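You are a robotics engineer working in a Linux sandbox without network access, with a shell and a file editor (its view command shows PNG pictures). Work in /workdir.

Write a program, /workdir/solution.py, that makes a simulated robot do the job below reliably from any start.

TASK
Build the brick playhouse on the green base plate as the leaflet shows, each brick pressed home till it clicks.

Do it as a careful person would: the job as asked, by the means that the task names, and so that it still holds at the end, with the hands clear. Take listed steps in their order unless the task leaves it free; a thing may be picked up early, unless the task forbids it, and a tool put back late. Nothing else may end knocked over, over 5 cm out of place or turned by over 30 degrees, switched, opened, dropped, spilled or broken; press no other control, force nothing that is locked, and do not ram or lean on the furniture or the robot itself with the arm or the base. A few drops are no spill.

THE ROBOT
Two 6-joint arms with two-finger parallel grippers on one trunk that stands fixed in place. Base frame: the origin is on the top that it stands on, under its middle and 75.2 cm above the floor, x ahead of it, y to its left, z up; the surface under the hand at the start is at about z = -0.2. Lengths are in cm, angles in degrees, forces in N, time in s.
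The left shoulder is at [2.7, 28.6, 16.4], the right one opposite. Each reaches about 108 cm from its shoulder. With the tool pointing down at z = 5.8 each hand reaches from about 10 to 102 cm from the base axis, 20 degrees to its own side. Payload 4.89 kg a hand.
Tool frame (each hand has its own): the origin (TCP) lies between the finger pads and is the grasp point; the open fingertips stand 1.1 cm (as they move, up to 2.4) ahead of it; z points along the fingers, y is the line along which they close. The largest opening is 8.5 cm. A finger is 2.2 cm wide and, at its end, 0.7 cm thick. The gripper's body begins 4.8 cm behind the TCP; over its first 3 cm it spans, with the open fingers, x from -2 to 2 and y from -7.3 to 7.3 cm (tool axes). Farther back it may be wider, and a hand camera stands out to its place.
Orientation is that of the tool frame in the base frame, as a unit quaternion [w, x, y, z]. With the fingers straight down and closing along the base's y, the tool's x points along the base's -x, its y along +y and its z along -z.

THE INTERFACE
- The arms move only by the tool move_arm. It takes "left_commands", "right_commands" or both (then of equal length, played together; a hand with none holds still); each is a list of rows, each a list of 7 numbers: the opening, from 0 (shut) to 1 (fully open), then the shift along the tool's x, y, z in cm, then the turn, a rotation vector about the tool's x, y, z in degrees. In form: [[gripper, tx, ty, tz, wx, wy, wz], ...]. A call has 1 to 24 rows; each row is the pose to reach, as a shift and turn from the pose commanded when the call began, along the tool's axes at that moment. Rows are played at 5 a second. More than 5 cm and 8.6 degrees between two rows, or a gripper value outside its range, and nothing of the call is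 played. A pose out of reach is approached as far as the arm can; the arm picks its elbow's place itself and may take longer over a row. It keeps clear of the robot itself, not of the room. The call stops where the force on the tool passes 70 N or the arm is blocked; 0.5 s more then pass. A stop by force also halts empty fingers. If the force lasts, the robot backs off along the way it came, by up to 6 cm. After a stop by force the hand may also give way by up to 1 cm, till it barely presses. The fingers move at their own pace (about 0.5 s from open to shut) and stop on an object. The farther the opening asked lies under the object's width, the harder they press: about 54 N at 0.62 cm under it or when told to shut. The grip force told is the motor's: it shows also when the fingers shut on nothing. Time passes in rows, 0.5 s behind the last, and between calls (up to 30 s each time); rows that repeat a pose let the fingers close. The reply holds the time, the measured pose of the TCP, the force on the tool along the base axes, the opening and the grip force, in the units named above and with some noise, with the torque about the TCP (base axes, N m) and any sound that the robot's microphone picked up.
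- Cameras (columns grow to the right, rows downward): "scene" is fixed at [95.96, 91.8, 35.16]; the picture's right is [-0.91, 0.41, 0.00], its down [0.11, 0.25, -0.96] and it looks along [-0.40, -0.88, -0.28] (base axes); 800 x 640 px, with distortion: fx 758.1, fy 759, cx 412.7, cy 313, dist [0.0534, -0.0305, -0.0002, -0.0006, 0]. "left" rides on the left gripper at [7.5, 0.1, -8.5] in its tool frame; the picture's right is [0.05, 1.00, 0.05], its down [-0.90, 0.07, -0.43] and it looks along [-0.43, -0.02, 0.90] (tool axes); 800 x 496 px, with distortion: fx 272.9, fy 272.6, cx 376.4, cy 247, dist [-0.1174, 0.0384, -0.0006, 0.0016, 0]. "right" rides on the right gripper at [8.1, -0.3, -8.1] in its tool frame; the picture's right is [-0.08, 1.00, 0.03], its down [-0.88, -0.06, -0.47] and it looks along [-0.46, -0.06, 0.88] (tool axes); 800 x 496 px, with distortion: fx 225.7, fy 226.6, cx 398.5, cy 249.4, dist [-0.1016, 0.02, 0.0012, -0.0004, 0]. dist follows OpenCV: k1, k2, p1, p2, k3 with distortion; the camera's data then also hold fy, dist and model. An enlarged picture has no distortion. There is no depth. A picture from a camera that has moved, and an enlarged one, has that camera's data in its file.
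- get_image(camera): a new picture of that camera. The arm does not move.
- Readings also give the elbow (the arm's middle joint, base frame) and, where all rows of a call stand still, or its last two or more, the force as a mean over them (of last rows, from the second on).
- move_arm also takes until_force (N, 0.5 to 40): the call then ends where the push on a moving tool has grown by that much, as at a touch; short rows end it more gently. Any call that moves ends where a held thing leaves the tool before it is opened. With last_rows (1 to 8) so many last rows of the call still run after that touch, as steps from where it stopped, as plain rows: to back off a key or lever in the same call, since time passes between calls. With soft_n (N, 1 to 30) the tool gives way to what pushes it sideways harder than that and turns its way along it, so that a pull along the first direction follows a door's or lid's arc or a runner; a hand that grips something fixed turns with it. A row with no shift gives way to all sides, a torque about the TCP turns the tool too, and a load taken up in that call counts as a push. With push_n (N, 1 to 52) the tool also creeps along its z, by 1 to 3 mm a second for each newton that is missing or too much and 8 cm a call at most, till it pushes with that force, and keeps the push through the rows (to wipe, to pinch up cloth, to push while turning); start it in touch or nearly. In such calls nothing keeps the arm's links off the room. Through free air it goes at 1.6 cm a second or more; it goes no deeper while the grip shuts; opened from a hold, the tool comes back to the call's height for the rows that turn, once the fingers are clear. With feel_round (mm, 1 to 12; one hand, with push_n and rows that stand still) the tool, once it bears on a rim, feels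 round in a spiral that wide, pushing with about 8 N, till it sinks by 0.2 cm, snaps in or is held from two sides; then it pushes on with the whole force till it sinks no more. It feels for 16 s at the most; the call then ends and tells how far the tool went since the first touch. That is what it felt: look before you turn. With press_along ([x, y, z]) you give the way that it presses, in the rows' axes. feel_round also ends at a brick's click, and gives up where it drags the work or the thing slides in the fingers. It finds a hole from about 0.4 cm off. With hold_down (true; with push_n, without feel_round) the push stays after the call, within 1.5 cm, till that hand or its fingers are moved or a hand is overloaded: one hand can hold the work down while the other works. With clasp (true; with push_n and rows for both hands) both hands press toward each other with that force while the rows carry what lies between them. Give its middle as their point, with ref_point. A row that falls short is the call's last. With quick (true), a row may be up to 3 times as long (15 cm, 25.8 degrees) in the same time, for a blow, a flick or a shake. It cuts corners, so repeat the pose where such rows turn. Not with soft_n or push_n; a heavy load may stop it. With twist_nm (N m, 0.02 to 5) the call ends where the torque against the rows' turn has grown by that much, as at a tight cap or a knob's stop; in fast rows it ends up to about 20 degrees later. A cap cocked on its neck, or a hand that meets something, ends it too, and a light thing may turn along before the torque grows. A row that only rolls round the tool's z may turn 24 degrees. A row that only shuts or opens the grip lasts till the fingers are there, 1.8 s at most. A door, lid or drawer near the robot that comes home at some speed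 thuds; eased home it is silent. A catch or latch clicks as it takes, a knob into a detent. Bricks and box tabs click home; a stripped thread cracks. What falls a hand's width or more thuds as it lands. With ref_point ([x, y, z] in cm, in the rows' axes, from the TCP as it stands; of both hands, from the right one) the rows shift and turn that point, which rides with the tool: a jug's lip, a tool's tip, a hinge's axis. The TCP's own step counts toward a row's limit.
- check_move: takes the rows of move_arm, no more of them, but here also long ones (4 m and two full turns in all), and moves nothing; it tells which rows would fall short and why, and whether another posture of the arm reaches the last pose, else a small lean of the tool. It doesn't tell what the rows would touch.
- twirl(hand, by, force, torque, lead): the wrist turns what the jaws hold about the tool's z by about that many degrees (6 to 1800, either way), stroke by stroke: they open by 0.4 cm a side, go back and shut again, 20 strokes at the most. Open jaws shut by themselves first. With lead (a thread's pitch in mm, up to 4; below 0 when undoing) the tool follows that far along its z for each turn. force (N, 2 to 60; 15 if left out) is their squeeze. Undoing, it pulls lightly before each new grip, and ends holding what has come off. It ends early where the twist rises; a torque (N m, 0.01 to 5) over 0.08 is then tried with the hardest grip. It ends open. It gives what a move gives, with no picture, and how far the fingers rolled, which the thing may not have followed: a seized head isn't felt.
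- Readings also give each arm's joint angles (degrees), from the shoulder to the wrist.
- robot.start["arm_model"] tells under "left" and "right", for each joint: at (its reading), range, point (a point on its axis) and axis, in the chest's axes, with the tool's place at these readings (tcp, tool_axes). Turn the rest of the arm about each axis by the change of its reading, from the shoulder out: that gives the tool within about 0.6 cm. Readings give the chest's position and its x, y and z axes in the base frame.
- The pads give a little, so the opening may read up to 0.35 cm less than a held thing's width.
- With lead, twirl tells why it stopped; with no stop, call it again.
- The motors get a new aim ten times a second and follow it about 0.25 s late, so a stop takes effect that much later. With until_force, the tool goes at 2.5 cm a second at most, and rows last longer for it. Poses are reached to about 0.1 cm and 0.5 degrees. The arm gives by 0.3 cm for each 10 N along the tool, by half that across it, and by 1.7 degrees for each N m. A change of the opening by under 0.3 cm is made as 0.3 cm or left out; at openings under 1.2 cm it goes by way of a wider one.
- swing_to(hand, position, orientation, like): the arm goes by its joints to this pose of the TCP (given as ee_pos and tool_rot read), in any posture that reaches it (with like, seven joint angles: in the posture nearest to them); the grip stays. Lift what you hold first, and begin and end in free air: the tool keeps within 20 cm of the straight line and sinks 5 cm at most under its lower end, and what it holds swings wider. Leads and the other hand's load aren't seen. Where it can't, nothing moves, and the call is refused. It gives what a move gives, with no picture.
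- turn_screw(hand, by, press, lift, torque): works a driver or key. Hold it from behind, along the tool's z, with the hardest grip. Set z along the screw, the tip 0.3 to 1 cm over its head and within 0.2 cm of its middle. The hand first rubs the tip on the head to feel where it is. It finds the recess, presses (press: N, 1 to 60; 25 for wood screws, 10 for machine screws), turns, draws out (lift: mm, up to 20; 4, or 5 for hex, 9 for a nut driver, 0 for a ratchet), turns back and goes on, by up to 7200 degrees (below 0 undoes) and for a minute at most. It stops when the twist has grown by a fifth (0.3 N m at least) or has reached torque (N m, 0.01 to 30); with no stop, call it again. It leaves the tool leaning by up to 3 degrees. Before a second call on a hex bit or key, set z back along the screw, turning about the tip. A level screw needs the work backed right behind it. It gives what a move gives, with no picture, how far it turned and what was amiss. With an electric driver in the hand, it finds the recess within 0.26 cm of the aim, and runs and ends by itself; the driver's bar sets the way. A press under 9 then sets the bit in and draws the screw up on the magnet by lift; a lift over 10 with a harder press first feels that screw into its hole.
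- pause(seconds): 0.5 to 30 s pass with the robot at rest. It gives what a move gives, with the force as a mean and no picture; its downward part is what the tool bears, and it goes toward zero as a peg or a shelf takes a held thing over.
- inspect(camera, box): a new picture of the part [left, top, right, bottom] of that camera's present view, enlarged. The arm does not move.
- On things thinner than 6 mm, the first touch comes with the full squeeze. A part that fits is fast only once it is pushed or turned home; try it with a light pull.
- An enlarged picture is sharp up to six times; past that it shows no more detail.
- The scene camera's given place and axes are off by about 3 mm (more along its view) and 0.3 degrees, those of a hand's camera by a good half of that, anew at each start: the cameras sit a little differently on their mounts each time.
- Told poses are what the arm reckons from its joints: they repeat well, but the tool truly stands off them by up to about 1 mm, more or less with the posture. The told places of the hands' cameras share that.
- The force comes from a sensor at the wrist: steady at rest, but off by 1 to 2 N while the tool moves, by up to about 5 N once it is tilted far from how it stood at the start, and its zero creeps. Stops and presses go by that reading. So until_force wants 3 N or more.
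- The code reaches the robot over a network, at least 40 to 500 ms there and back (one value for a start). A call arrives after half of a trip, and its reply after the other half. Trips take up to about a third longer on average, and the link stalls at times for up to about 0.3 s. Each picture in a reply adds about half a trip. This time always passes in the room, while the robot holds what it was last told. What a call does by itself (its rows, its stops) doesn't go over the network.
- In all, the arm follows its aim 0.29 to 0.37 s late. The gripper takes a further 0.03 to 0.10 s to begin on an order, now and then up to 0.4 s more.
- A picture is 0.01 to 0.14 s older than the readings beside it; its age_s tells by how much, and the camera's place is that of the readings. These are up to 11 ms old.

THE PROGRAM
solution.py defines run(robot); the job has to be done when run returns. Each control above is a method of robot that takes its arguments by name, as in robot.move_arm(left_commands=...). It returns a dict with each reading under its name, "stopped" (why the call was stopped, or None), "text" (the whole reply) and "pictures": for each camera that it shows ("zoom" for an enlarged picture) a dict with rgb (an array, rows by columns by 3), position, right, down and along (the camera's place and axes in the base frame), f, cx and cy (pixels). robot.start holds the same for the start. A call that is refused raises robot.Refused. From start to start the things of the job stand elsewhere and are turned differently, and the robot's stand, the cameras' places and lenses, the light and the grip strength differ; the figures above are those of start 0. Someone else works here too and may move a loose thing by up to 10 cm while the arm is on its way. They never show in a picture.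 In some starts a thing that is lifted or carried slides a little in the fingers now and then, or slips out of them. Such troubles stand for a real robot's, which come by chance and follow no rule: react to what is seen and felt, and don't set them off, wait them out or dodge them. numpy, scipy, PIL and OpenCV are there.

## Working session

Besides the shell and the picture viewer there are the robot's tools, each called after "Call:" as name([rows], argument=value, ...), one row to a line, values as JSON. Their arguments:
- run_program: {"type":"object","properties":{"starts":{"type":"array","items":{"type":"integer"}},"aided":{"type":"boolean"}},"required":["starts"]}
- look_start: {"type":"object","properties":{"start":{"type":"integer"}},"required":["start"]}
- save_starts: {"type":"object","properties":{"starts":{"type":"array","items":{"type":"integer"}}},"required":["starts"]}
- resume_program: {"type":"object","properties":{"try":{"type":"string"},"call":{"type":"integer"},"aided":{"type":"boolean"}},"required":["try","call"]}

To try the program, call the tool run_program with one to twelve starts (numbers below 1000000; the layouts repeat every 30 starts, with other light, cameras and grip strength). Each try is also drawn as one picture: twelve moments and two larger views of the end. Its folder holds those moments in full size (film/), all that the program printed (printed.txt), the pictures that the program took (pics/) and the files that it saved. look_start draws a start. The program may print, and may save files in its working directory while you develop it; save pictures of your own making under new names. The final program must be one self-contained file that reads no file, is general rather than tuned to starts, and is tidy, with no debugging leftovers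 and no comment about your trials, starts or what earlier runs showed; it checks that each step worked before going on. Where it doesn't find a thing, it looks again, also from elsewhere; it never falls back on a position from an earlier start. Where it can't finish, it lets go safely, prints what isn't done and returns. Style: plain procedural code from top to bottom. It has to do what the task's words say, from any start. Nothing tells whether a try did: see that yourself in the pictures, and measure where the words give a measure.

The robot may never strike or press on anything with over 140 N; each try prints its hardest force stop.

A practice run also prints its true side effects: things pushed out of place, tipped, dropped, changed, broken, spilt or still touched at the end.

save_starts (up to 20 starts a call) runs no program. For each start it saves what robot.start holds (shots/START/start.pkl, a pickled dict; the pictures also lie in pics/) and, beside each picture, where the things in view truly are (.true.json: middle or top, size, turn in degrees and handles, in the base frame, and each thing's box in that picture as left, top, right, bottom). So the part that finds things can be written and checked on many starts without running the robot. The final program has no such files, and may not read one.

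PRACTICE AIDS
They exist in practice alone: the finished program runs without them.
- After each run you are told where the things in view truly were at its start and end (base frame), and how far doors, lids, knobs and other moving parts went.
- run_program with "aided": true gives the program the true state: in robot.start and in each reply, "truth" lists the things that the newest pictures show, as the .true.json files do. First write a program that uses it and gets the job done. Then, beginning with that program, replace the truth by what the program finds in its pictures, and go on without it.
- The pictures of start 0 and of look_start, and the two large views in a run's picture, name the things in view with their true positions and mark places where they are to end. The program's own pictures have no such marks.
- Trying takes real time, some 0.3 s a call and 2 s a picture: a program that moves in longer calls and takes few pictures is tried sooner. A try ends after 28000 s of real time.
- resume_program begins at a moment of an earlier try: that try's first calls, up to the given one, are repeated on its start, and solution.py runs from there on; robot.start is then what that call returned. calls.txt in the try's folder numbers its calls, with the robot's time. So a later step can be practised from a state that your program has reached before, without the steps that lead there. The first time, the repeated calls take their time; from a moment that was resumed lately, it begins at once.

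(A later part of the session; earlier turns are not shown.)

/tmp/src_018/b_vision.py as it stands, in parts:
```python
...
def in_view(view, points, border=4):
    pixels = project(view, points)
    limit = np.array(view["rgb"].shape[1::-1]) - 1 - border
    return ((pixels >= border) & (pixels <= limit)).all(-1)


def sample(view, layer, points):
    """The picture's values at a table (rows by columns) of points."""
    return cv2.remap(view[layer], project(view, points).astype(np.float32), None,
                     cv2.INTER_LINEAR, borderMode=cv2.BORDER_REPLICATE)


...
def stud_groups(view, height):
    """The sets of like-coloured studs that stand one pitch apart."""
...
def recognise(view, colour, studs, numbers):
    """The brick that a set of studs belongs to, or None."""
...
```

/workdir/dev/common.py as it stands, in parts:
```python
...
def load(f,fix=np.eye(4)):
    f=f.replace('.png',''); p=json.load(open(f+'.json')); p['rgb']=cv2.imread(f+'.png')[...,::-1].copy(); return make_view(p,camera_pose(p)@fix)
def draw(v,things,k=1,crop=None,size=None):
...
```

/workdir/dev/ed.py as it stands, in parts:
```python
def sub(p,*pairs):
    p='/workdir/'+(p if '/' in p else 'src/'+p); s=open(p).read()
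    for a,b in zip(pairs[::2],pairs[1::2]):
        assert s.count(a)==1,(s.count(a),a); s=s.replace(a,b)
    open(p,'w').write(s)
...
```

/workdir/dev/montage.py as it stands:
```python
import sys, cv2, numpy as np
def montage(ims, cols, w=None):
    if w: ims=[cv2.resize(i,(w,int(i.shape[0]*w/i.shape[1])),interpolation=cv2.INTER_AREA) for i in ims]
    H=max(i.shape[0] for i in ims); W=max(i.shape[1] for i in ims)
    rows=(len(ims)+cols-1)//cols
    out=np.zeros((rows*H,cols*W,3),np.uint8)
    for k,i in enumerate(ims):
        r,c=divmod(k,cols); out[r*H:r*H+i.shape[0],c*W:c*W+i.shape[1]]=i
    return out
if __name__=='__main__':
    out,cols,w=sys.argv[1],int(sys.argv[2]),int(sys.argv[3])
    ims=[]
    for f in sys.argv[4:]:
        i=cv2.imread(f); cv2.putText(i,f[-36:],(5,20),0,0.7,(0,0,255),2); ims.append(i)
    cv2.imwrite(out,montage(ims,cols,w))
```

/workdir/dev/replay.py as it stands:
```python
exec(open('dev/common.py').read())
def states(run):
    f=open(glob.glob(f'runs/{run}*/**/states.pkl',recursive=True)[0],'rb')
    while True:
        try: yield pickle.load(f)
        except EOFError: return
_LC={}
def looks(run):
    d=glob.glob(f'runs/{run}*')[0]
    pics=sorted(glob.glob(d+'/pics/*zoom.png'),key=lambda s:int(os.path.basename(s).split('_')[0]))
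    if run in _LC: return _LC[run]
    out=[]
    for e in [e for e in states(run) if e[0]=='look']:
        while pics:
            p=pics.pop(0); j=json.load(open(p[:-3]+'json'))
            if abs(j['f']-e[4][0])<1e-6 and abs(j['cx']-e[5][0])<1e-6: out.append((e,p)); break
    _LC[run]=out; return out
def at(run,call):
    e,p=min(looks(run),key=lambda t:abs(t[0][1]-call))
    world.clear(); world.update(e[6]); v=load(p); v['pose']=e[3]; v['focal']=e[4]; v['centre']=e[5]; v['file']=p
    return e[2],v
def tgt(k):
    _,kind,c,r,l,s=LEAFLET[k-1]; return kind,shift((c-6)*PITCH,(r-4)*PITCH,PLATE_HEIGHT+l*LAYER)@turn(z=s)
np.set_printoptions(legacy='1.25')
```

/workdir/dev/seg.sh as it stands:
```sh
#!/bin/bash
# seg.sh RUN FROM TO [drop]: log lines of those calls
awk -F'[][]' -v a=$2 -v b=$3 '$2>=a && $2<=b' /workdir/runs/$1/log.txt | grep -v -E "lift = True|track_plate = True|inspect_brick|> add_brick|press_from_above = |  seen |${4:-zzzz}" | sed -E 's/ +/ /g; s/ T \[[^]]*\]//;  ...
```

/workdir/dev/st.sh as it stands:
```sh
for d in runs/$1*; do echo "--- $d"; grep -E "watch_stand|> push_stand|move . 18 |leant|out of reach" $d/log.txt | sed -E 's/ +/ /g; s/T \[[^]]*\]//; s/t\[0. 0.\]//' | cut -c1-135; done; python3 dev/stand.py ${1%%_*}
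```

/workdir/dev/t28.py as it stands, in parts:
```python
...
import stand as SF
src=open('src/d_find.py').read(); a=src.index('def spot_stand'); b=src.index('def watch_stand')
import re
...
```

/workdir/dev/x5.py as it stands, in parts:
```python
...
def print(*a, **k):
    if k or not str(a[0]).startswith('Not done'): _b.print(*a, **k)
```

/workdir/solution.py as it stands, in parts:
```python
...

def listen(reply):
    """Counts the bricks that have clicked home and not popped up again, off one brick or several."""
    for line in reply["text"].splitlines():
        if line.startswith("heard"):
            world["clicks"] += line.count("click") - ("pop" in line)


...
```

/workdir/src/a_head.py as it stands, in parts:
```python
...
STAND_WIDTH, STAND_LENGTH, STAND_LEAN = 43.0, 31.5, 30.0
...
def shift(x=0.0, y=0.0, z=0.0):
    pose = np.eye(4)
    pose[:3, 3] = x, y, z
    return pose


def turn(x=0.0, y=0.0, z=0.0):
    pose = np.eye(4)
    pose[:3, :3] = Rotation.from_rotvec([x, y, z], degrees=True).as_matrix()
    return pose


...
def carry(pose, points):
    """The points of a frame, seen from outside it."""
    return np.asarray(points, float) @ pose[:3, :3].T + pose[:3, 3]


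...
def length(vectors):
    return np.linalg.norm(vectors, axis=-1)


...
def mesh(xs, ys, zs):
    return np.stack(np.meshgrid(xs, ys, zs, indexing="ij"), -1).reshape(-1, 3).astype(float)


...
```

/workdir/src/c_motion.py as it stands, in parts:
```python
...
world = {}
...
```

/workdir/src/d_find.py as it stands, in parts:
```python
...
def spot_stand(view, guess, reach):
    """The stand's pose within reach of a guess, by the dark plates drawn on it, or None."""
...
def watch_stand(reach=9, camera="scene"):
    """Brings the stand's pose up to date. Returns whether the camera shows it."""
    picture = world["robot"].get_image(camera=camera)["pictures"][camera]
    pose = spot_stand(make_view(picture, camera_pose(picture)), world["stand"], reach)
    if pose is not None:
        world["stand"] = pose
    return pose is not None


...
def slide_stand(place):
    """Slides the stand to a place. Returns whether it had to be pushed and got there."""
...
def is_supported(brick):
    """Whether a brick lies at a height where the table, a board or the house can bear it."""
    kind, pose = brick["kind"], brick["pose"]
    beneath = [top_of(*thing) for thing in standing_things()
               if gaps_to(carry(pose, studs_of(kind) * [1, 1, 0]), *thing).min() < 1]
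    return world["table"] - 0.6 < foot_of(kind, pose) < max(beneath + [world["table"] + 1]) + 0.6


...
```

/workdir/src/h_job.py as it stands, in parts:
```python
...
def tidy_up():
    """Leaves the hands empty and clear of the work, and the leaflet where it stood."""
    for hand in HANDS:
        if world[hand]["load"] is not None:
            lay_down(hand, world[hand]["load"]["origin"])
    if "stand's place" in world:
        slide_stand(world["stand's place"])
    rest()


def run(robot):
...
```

```bash
cd /workdir && for s in 49 40; do echo "== $s"; grep -E "missing|survey|=== brick [1-9] |=== brick 10 " runs/030_start$s/log.txt | sed -E 's/ +/ /g' | cut -c1-100 | tr '\n' ';'; echo; grep -E "2x4 \[ ?7[3-7]" runs/030_start$s/log.txt | sed -E 's/ +/ /g' | cut -c1-160 | head -5; done
cat > dev/t31.py <<'E'
exec(open('dev/replay.py').read())
ims=[]
for run,spot in (('030_start49',[76.1,46.2,1.5]),('030_start40',[74,-42.6,2]),('030_start46',[42,39,2])):
    n=0
    for e,p in looks(run):
        if e[1]>72: break
        hand,v=at(run,e[1])
        if in_view(v,np.array(spot),10) and length(v['pose'][:2,3]-spot[:2])<30:
            gs=[(c,len(s),nn.real.max(),nn.imag.max(),(lambda b:b and (b['kind'],round(b['quality'],2),bool(is_supported(b))))(recognise(v,c,s,nn))) for c,s,nn in stud_groups(v,world['table']+3.1) if length(s.mean(0)[:2]-spot[:2])<5]
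            print(run,e[1],gs)
            if n<3: ims.append(draw(v,[],crop=np.array(spot)+mesh([-7,7],[-7,7],[0]),size=330))
            n+=1
    while len(ims)%3: ims.append(0*ims[0])
cv2.imwrite('dev/m1.png',montage(ims,3))
E
python3 dev/t31.py
```

```text
== 49
[63] survey = None ;[63] missing {'yellow 2x4'};[63] === brick 1 t 104.2 real 350;[88] === brick 2 t 176.7 real 421;[114] === brick 3 t 218.7 real 475;[141] === brick 4 t 268.0 real 532;[164] === brick 5 t 308.3 real 576;[192] survey = None ;[192] missing set();[218] === brick 6 t 391.6 real 677;[251] === brick 7 t 462.4 real 754;[279] === brick 8 t 510.1 real 810;[305] === brick 9 t 558.8 real 863;[330] === brick 10 t 601.2 real 914;
[63] loose yellow 2x4 [76.09 45.95 -0.42]y72.3t[-0.2 8.7] q0.94 v140
[63] loose yellow 2x4 [76.09 45.95 -0.42]y72.3t[-0.2 8.7] q0.94 v140
[63] loose yellow 2x4 [76.09 45.95 -0.42]y72.3t[-0.2 8.7] q0.94 v140
[63] loose yellow 2x4 [76.09 45.95 -0.42]y72.3t[-0.2 8.7] q0.94 v140
[63] loose yellow 2x4 [76.09 45.95 -0.42]y72.3t[-0.2 8.7] q0.94 v140
== 40
[82] survey = None ;[82] missing set();[82] === brick 1 t 221.3 real 368;[108] === brick 2 t 272.6 real 428;[134] === brick 3 t 318.5 real 480;[158] === brick 4 t 360.7 real 523;[181] === brick 5 t 400.3 real 570;[205] === brick 6 t 441.8 real 617;[231] === brick 7 t 485.6 real 672;[257] === brick 8 t 529.0 real 722;[283] === brick 9 t 572.8 real 771;[306] === brick 10 t 611.4 real 817;
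[82] loose brown 2x4 [ 74.07 -42.43 0.18]y-123.6t[-5.6 4.8] q0.94 v52
[82] seen brown 2x4 [ 74.07 -42.43 0.18]y-123.6t[-5.6 4.8] q0.94 v52
[108] choose_pick = pick(right brown 2x4 [ 74.07 -42.43 0.18]y-123.6t[-5.6 4.8] q0.94 v52 tips[-0. 0. 0.92]y180.0t[0. 0.] w3.2 gap4.2 c-0.2) 
[112] choose_pick = pick(right brown 2x4 [ 74. -42.33 0.14]y-123.4t[-8.2 5.1] q0.97 v52 tips[-0. 0. 0.92]y180.0t[0. 0.] w3.2 gap4.2 c-0.2) 
030_start49 42 [('warm', 8, 3.0, 1.0, ('brown 2x4', 0.98, True))]
030_start49 55 [('warm', 8, 3.0, 1.0, ('brown 2x4', 0.94, True))]
030_start40 46 [('warm', 5, 2.0, 1.0, None)]
030_start40 49 [('warm', 6, 2.0, 1.0, None)]
030_start40 52 []
030_start40 64 []
030_start40 66 [('warm', 2, 1.0, -0.0, None)]
030_start46 31 [('warm', 13, 5.0, 3.0, None)]
030_start46 34 [('warm', 14, 5.0, 2.0, None)]
030_start46 49 [('warm', 16, 5.0, 3.0, None)]
030_start46 52 [('warm', 15, 5.0, 3.0, None)]
030_start46 56 [('warm', 16, 5.0, 3.0, None)]
030_start46 58 [('warm', 16, 5.0, 3.0, None)]
030_start46 60 [('warm', 16, 5.0, 3.0, None)]
030_start46 62 [('warm', 16, 5.0, 3.0, None)]
030_start46 64 [('warm', 16, 5.0, 3.0, None)]
```

View /workdir/dev/m1.png

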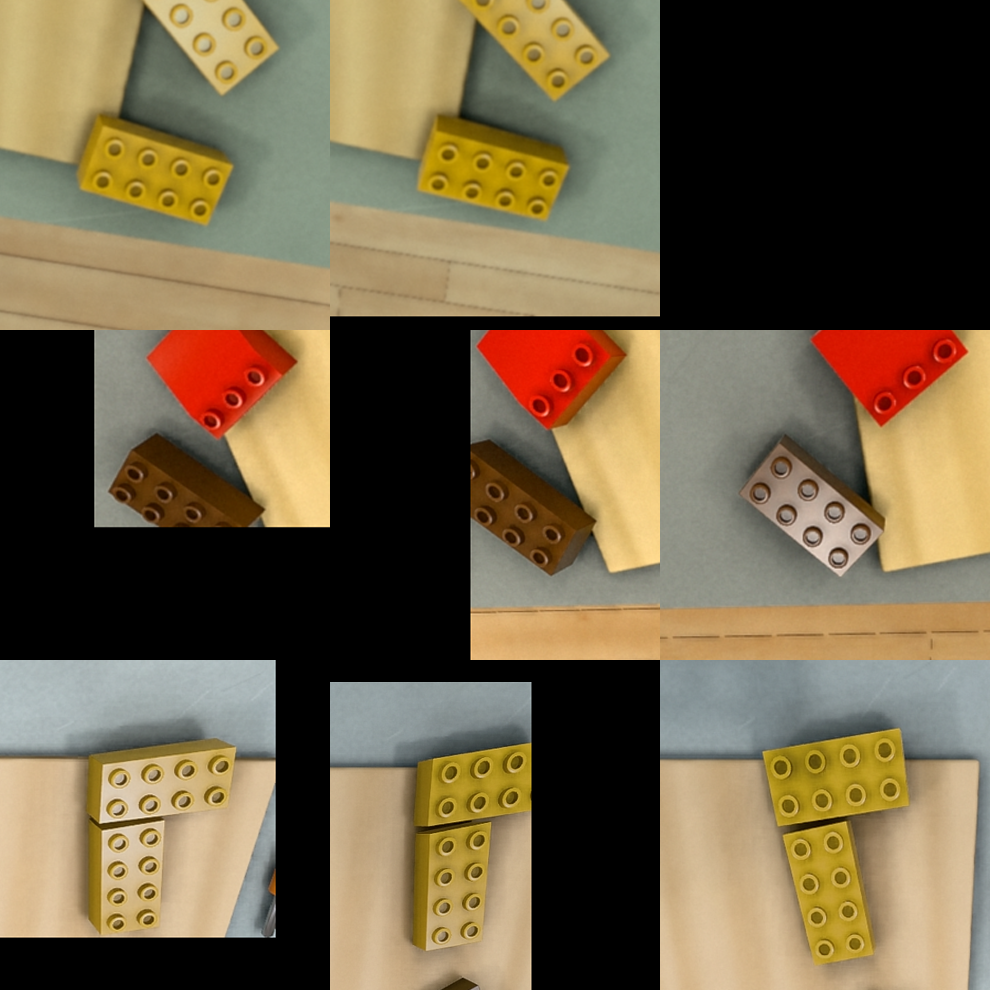

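```bash
cd /workdir && for s in 36 37 41 43; do grep -n "> lay_down" runs/030_start$s/log.txt | sed -E 's/^[0-9]+:\[([0-9]+)\].*/\1/' | while read c; do echo "== $s $c"; W=130 bash dev/seg.sh 030_start$s $((c-3)) $c "pick\(|lay_down" | tail -7; done; done
```

```text
== 36 231
[230] take = True 
[230] seat_error = (47.083, [-1.33 -0.47 -1.29 -0.44]) 
[231] move l [69.29 26.06 12.24]y24.0t[1. 9.1] F [1.0, 0.2, -0.7] gap 2.3 row 10 (left hand): the held thing left the tool
[231] seat_error = (27.471, [6.22 6.72 6.28 6.78]) 
== 36 277
[274] move l 4 [67.73 29.9 4.37]y99.2t[ -0.3 -24.6] F [0.1, 0.1, 0.2] gap 4.1
[274] reach_round = True 
[277] take = True 
== 36 420
[419] take = True 
[419] seat_error = (42.019, [-4.56 -4.56 -4.57 -4.56]) 
[420] move r [ 50.38 -25.4 13.67]y35.9t[ 0. -0.3] F [0.4, -0.2, -1.0] gap 3.85 heard: thud row 11 (right hand): the held thing lef
[420] seat_error = (26.422, [4.16 4.18 4.14 4.16]) 
== 36 574
[573] watch_stand False [28.8 -2.2 0. ]y-7.8t[0. 0.]
[573] take = True 
[573] seat_error = (24.192, [-6.44 -6.44 -6.47 -6.46]) 
[574] move r [ 58.24 -12.41 13.82]y-58.4t[-0.1 -0.3] F [0.5, -0.1, -0.5] gap 2.2 row 8 (right hand): the held thing left the tool
[574] seat_error = (11.681, [2.24 2.25 2.23 2.24]) 
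== 37 449
[446] move r 4 [ 34.35 -31.22 3.03]y44.4t[-11.6 -0.5] F [0.5, -0.8, -0.5] gap 5.74
[446] reach_round = True 
[449] take = True 
== 41 556
[553] move l 4 [35.95 48.54 2.9 ]y5.8t[0.4 0.2] F [0.5, 0.5, 0.7] gap 4.12
[553] reach_round = True 
[556] take = True 
== 43 342
[341] take = True 
[341] seat_error = (14.155, [-4.29 -4.3 -4.28 -4.29]) 
[342] move r [ 59.24 -11.49 11.67]y51.6t[-0.3 -0. ] F [0.7, -0.2, 0.1] gap 3.83 row 9 (right hand): the held thing left the tool
[342] seat_error = (10.019, [2.26 2.25 2.24 2.23]) 
```

```bash
cd /workdir && for d in runs/030_*; do echo -n "${d#runs/} $(grep -c 'watch_stand False' $d/log.txt)/$(ls $d/pics/*scene.png | wc -l); "; done; echo; bash dev/st.sh 030 2>/dev/null | cut -c1-170 | head -50; grep -h -c "" runs/030_*/printed.txt | tr '\n' ' '; cat runs/030_*/printed.txt | sort | cut -c1-12 | uniq -c
```

```text
030_start35 3/42; 030_start36 10/53; 030_start37 4/47; 030_start40 5/45; 030_start41 11/45; 030_start42 11/45; 030_start43 8/46; 030_start44 11/45; 030_start45 10/42; 030_start46 6/43; 030_start48 7/45; 030_start49 10/45; 
--- runs/030_start35
[1] watch_stand True [25.5 1.9 0. ]y-4.2
[64] watch_stand True [26.6 1.9 0. ]y-8.1
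[140] watch_stand False [26.9 1.4 0. ]y-8.4
[347] watch_stand False [27.1 1.5 0. ]y-9.6
[396] watch_stand False [26.8 1.5 0. ]y-8.7
--- runs/030_start36
[1] watch_stand True [29.7 3.6 0. ]y-6.6
[58] > push_stand ([-8.6 21.5 8.5], [0 1 0], 4.901)
[61] move l 18 [24.12 21.5 10.72]y83.4t[25.1 0.1] F [-0.6, 1.2, -0.8]  gap 0.0
[64] watch_stand True [28.7 -2.2 0. ]y-7.5
[133] watch_stand False [28.8 -2.3 0. ]y-7.8
[336] watch_stand False [29. -2.3 0. ]y-7.5
[343] watch_stand False [29. -2.3 0. ]y-7.5
[388] watch_stand False [28.8 -2.1 0. ]y-7.5
[395] watch_stand False [28.8 -2.1 0. ]y-7.5
[427] watch_stand False [28.7 -2.1 0. ]y-7.8
[434] watch_stand False [28.7 -2.1 0. ]y-7.8
[463] watch_stand False [28.5 -2.1 0. ]y-6.6
[573] watch_stand False [28.8 -2.2 0. ]y-7.8
[588] watch_stand False [28.7 -2.1 0. ]y-7.5
[694] > push_stand ([ -8.6 -21.5 8.5], [ 0 -1 0], 5.780)
[707] move r 18 [ 21.27 -17.74 7.42]y82.5t[38. -0.1] F [0.7, -1.8, -1.3]  gap 0.0
[710] watch_stand True [28.8 3.2 0. ]y-5.7
--- runs/030_start37
[1] watch_stand True [30.1 6.1 0. ]y-7.2
[36] > push_stand ([-8.6 21.5 8.5], [0 1 0], 6.273)
[39] move l 18 [24.36 23.1 10.67]y82.7t[25. 0.1] F [0.6, 0.2, 0.5]  gap 0.0
[42] watch_stand True [29.1 -0.4 0. ]y-7.5
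[100] watch_stand False [29.4 -0.3 0. ]y-6.0
[141] watch_stand True [28.7 0.2 0. ]y-7.2
[242] watch_stand True [29.3 -0.4 0. ]y-6.3
[250] watch_stand False [29.3 -0.4 0. ]y-6.3
[276] watch_stand False [29.2 -0.5 0. ]y-7.2
[295] watch_stand True [28.7 0.2 0. ]y-7.5
[302] watch_stand True [29.2 -0.5 0. ]y-7.2
[321] watch_stand True [28.7 0.2 0. ]y-7.5
[328] watch_stand True [29.6 -0.7 0. ]y-6.0
[347] watch_stand True [28.7 0.2 0. ]y-7.2
[406] watch_stand True [29.7 -0.7 0. ]y-6.9
[414] watch_stand True [28.7 0.2 0. ]y-7.5
[489] watch_stand True [29.6 -0.8 0. ]y-6.9
[496] watch_stand False [29.6 -0.8 0. ]y-6.9
[516] watch_stand True [29. -0.2 0. ]y-7.2
[592] > push_stand ([ -8.6 -21.5 8.5], [ 0 -1 0], 5.984)
[598] move r 18 [ 19.9 -14.86 10.05]y82.4t[49.9 0. ] F [0.2, -1.0, -1.5]  gap 0.0
[601] watch_stand True [29.1 6.5 0. ]y-6.9
--- runs/030_start40
[1] watch_stand True [30.6 -6.3 0. ]y3.9
[36] > push_stand ([ -8.6 -21.5 8.5], [ 0 -1 0], 6.052)
1 1 1 1 1 1 1 1 1 1 1 1      12 built 19 rea
```

```bash
cd /workdir && cat > dev/t32.py <<'E'
exec(open('dev/common.py').read())
import collections
S=collections.defaultdict(list)
for d in sorted(glob.glob('shots/*')):
    for c in ['scene','left','right']:
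        for t in json.load(open(f'{d}/pics/000_{c}.true.json'))['things']:
            S[t['name']].append((d,t))
print(list(S.values())[1][0][1])
for n,v in S.items():
    z=np.array([sorted(t['size'][:2])+[t['size'][2]] for d,t in v]); c=np.array([t['centre'] for d,t in v])
    print(n,len(v),z.min(0),z.max(0),c.min(0),c.max(0))
ims=[]
for s in range(1000,1039):
    v=load(f'shots/{s}/pics/000_scene.png'); g=spot_stand(v,shift(30),22)
    pts=np.stack(np.broadcast_arrays(0,np.linspace(-21,21,280)[None],np.linspace(30,0,200)[:,None]),-1)
    ims.append(sample(v,'rgb',carry(g@turn(y=-STAND_LEAN),pts))[...,::-1].copy())
cv2.imwrite('dev/m1.png',montage(ims[:30],5))
E
python3 dev/t32.py
```

```text
{'name': 'brown two-by-four brick', 'centre': [49.5, -40.1, 1.8], 'size': [6.4, 3.2, 2.3], 'yaw': -10.0, 'tilt': 0, 'foot_top_z': [0.6, 3.0], 'box': [329, 265, 365, 283]}
green base plate 240 [12.8 19.2  1.1] [12.8 19.2  1.1] [ 43.3 -15.6  -0.5] [61.6 11.1  0.5]
brown two-by-four brick 720 [3.2 6.4 2.3] [3.2 6.4 2.3] [ 33.3 -51.3   0.7] [74.1 51.9  2. ]
white one-by-two window frame 240 [1.6 3.2 4.3] [1.6 3.2 4.3] [ 35.4 -48.4   1.2] [72.6 36.6  2.9]
yellow two-by-four brick 960 [3.2 6.4 2.3] [3.2 6.4 2.3] [ 30.2 -48.8   0.6] [76.2 53.8  2. ]
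yellow two-by-two brick 480 [3.2 3.2 2.3] [3.2 3.2 2.3] [ 33.6 -41.1   0.8] [74.4 51.8  2. ]
yellow two-by-six brick 240 [3.2 9.6 2.3] [3.2 9.6 2.3] [ 33.3 -34.7   0.8] [62.4 53.2  2. ]
red three-by-three sloped brick 960 [4.8 4.8 2.3] [4.8 4.8 2.3] [ 29.8 -52.3   0.8] [69.4 50.5  2. ]
```

View /workdir/dev/m1.png

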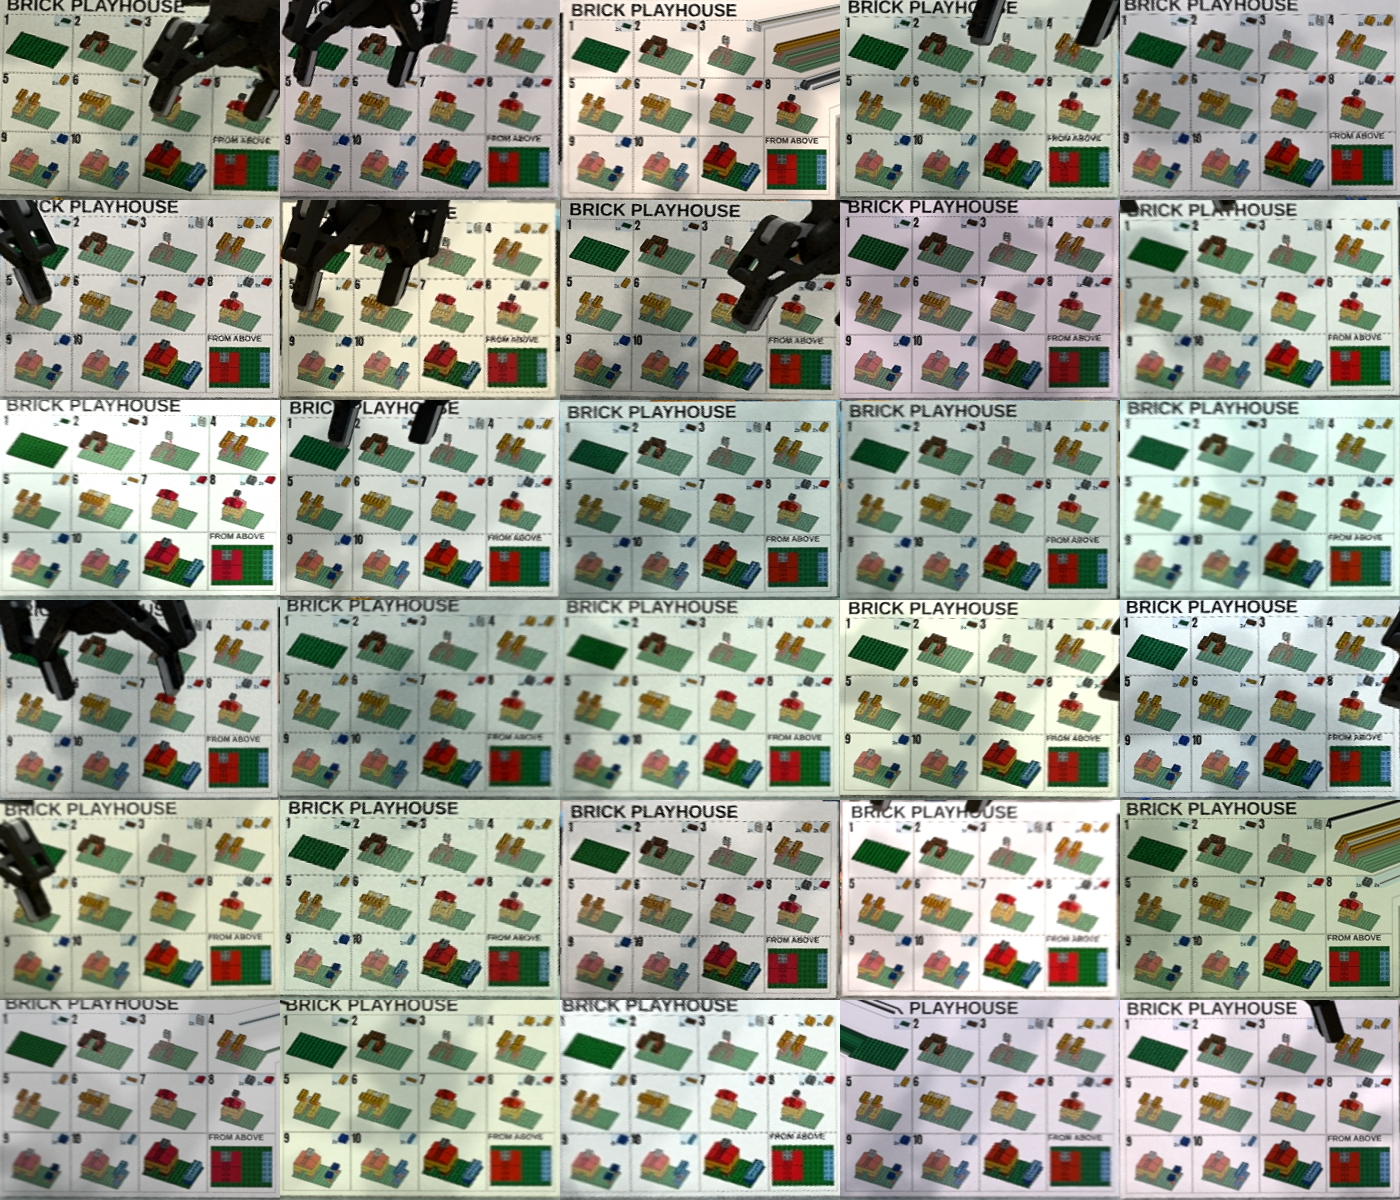

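```bash
cd /workdir && python3 - <<'E'
exec(open('dev/ed.py').read())
if 'listen(reply)' not in open('src/d_find.py').read():
    sub('src/d_find.py','''    picture = world["robot"].get_image(camera=camera)["pictures"][camera]
''','''    reply = world["robot"].get_image(camera=camera)
    listen(reply)
    picture = reply["pictures"][camera]
''')
    sub('src/h_job.py','''        slide_stand(world["stand's place"])
''','''        slide_stand(world["stand's place"])
        if length((world["stand"] - world["stand's place"])[:3, 3]) > 5:
            print("Not done: putting the leaflet back where it stood.")
''')
E
grep -n "signs" src/f_set.py; grep -n -B1 -A2 "listen(reply)" src/d_find.py; python3 dev/build.py final && (python3 -m pyflakes solution.py; awk '{ if (length($0)>112) n++ } END {print n+0, "long lines"}' solution.py); python3 dev/build.py; cp -r src dev/keep/src_031; grep -n "get_image" dev/debug_tail.py; head -3 runs/030_start35/calls.txt | cut -c1-200
```

```text
324:        signs = [beside < 0.25 and heights.max() < 0.15, all_clicked()]
325:        if all(signs) or any(signs) and attempt > 3:
25-    reply = world["robot"].get_image(camera=camera)
26:    listen(reply)
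27-    picture = reply["pictures"][camera]
28-    pose = spot_stand(make_view(picture, camera_pose(picture)), world["stand"], reach)
4 long lines
79:        p = robot.get_image(camera='scene')['pictures']['scene']; u = project(make_view(p, camera_pose(p)), carry(world['plate'], mesh([-11, 11], [-8, 8], [0, 11])))
1 0.1 s get_image
2 3.4 s move_arm
3 4.9 s move_arm
python3.13: No module named pyflakes
```

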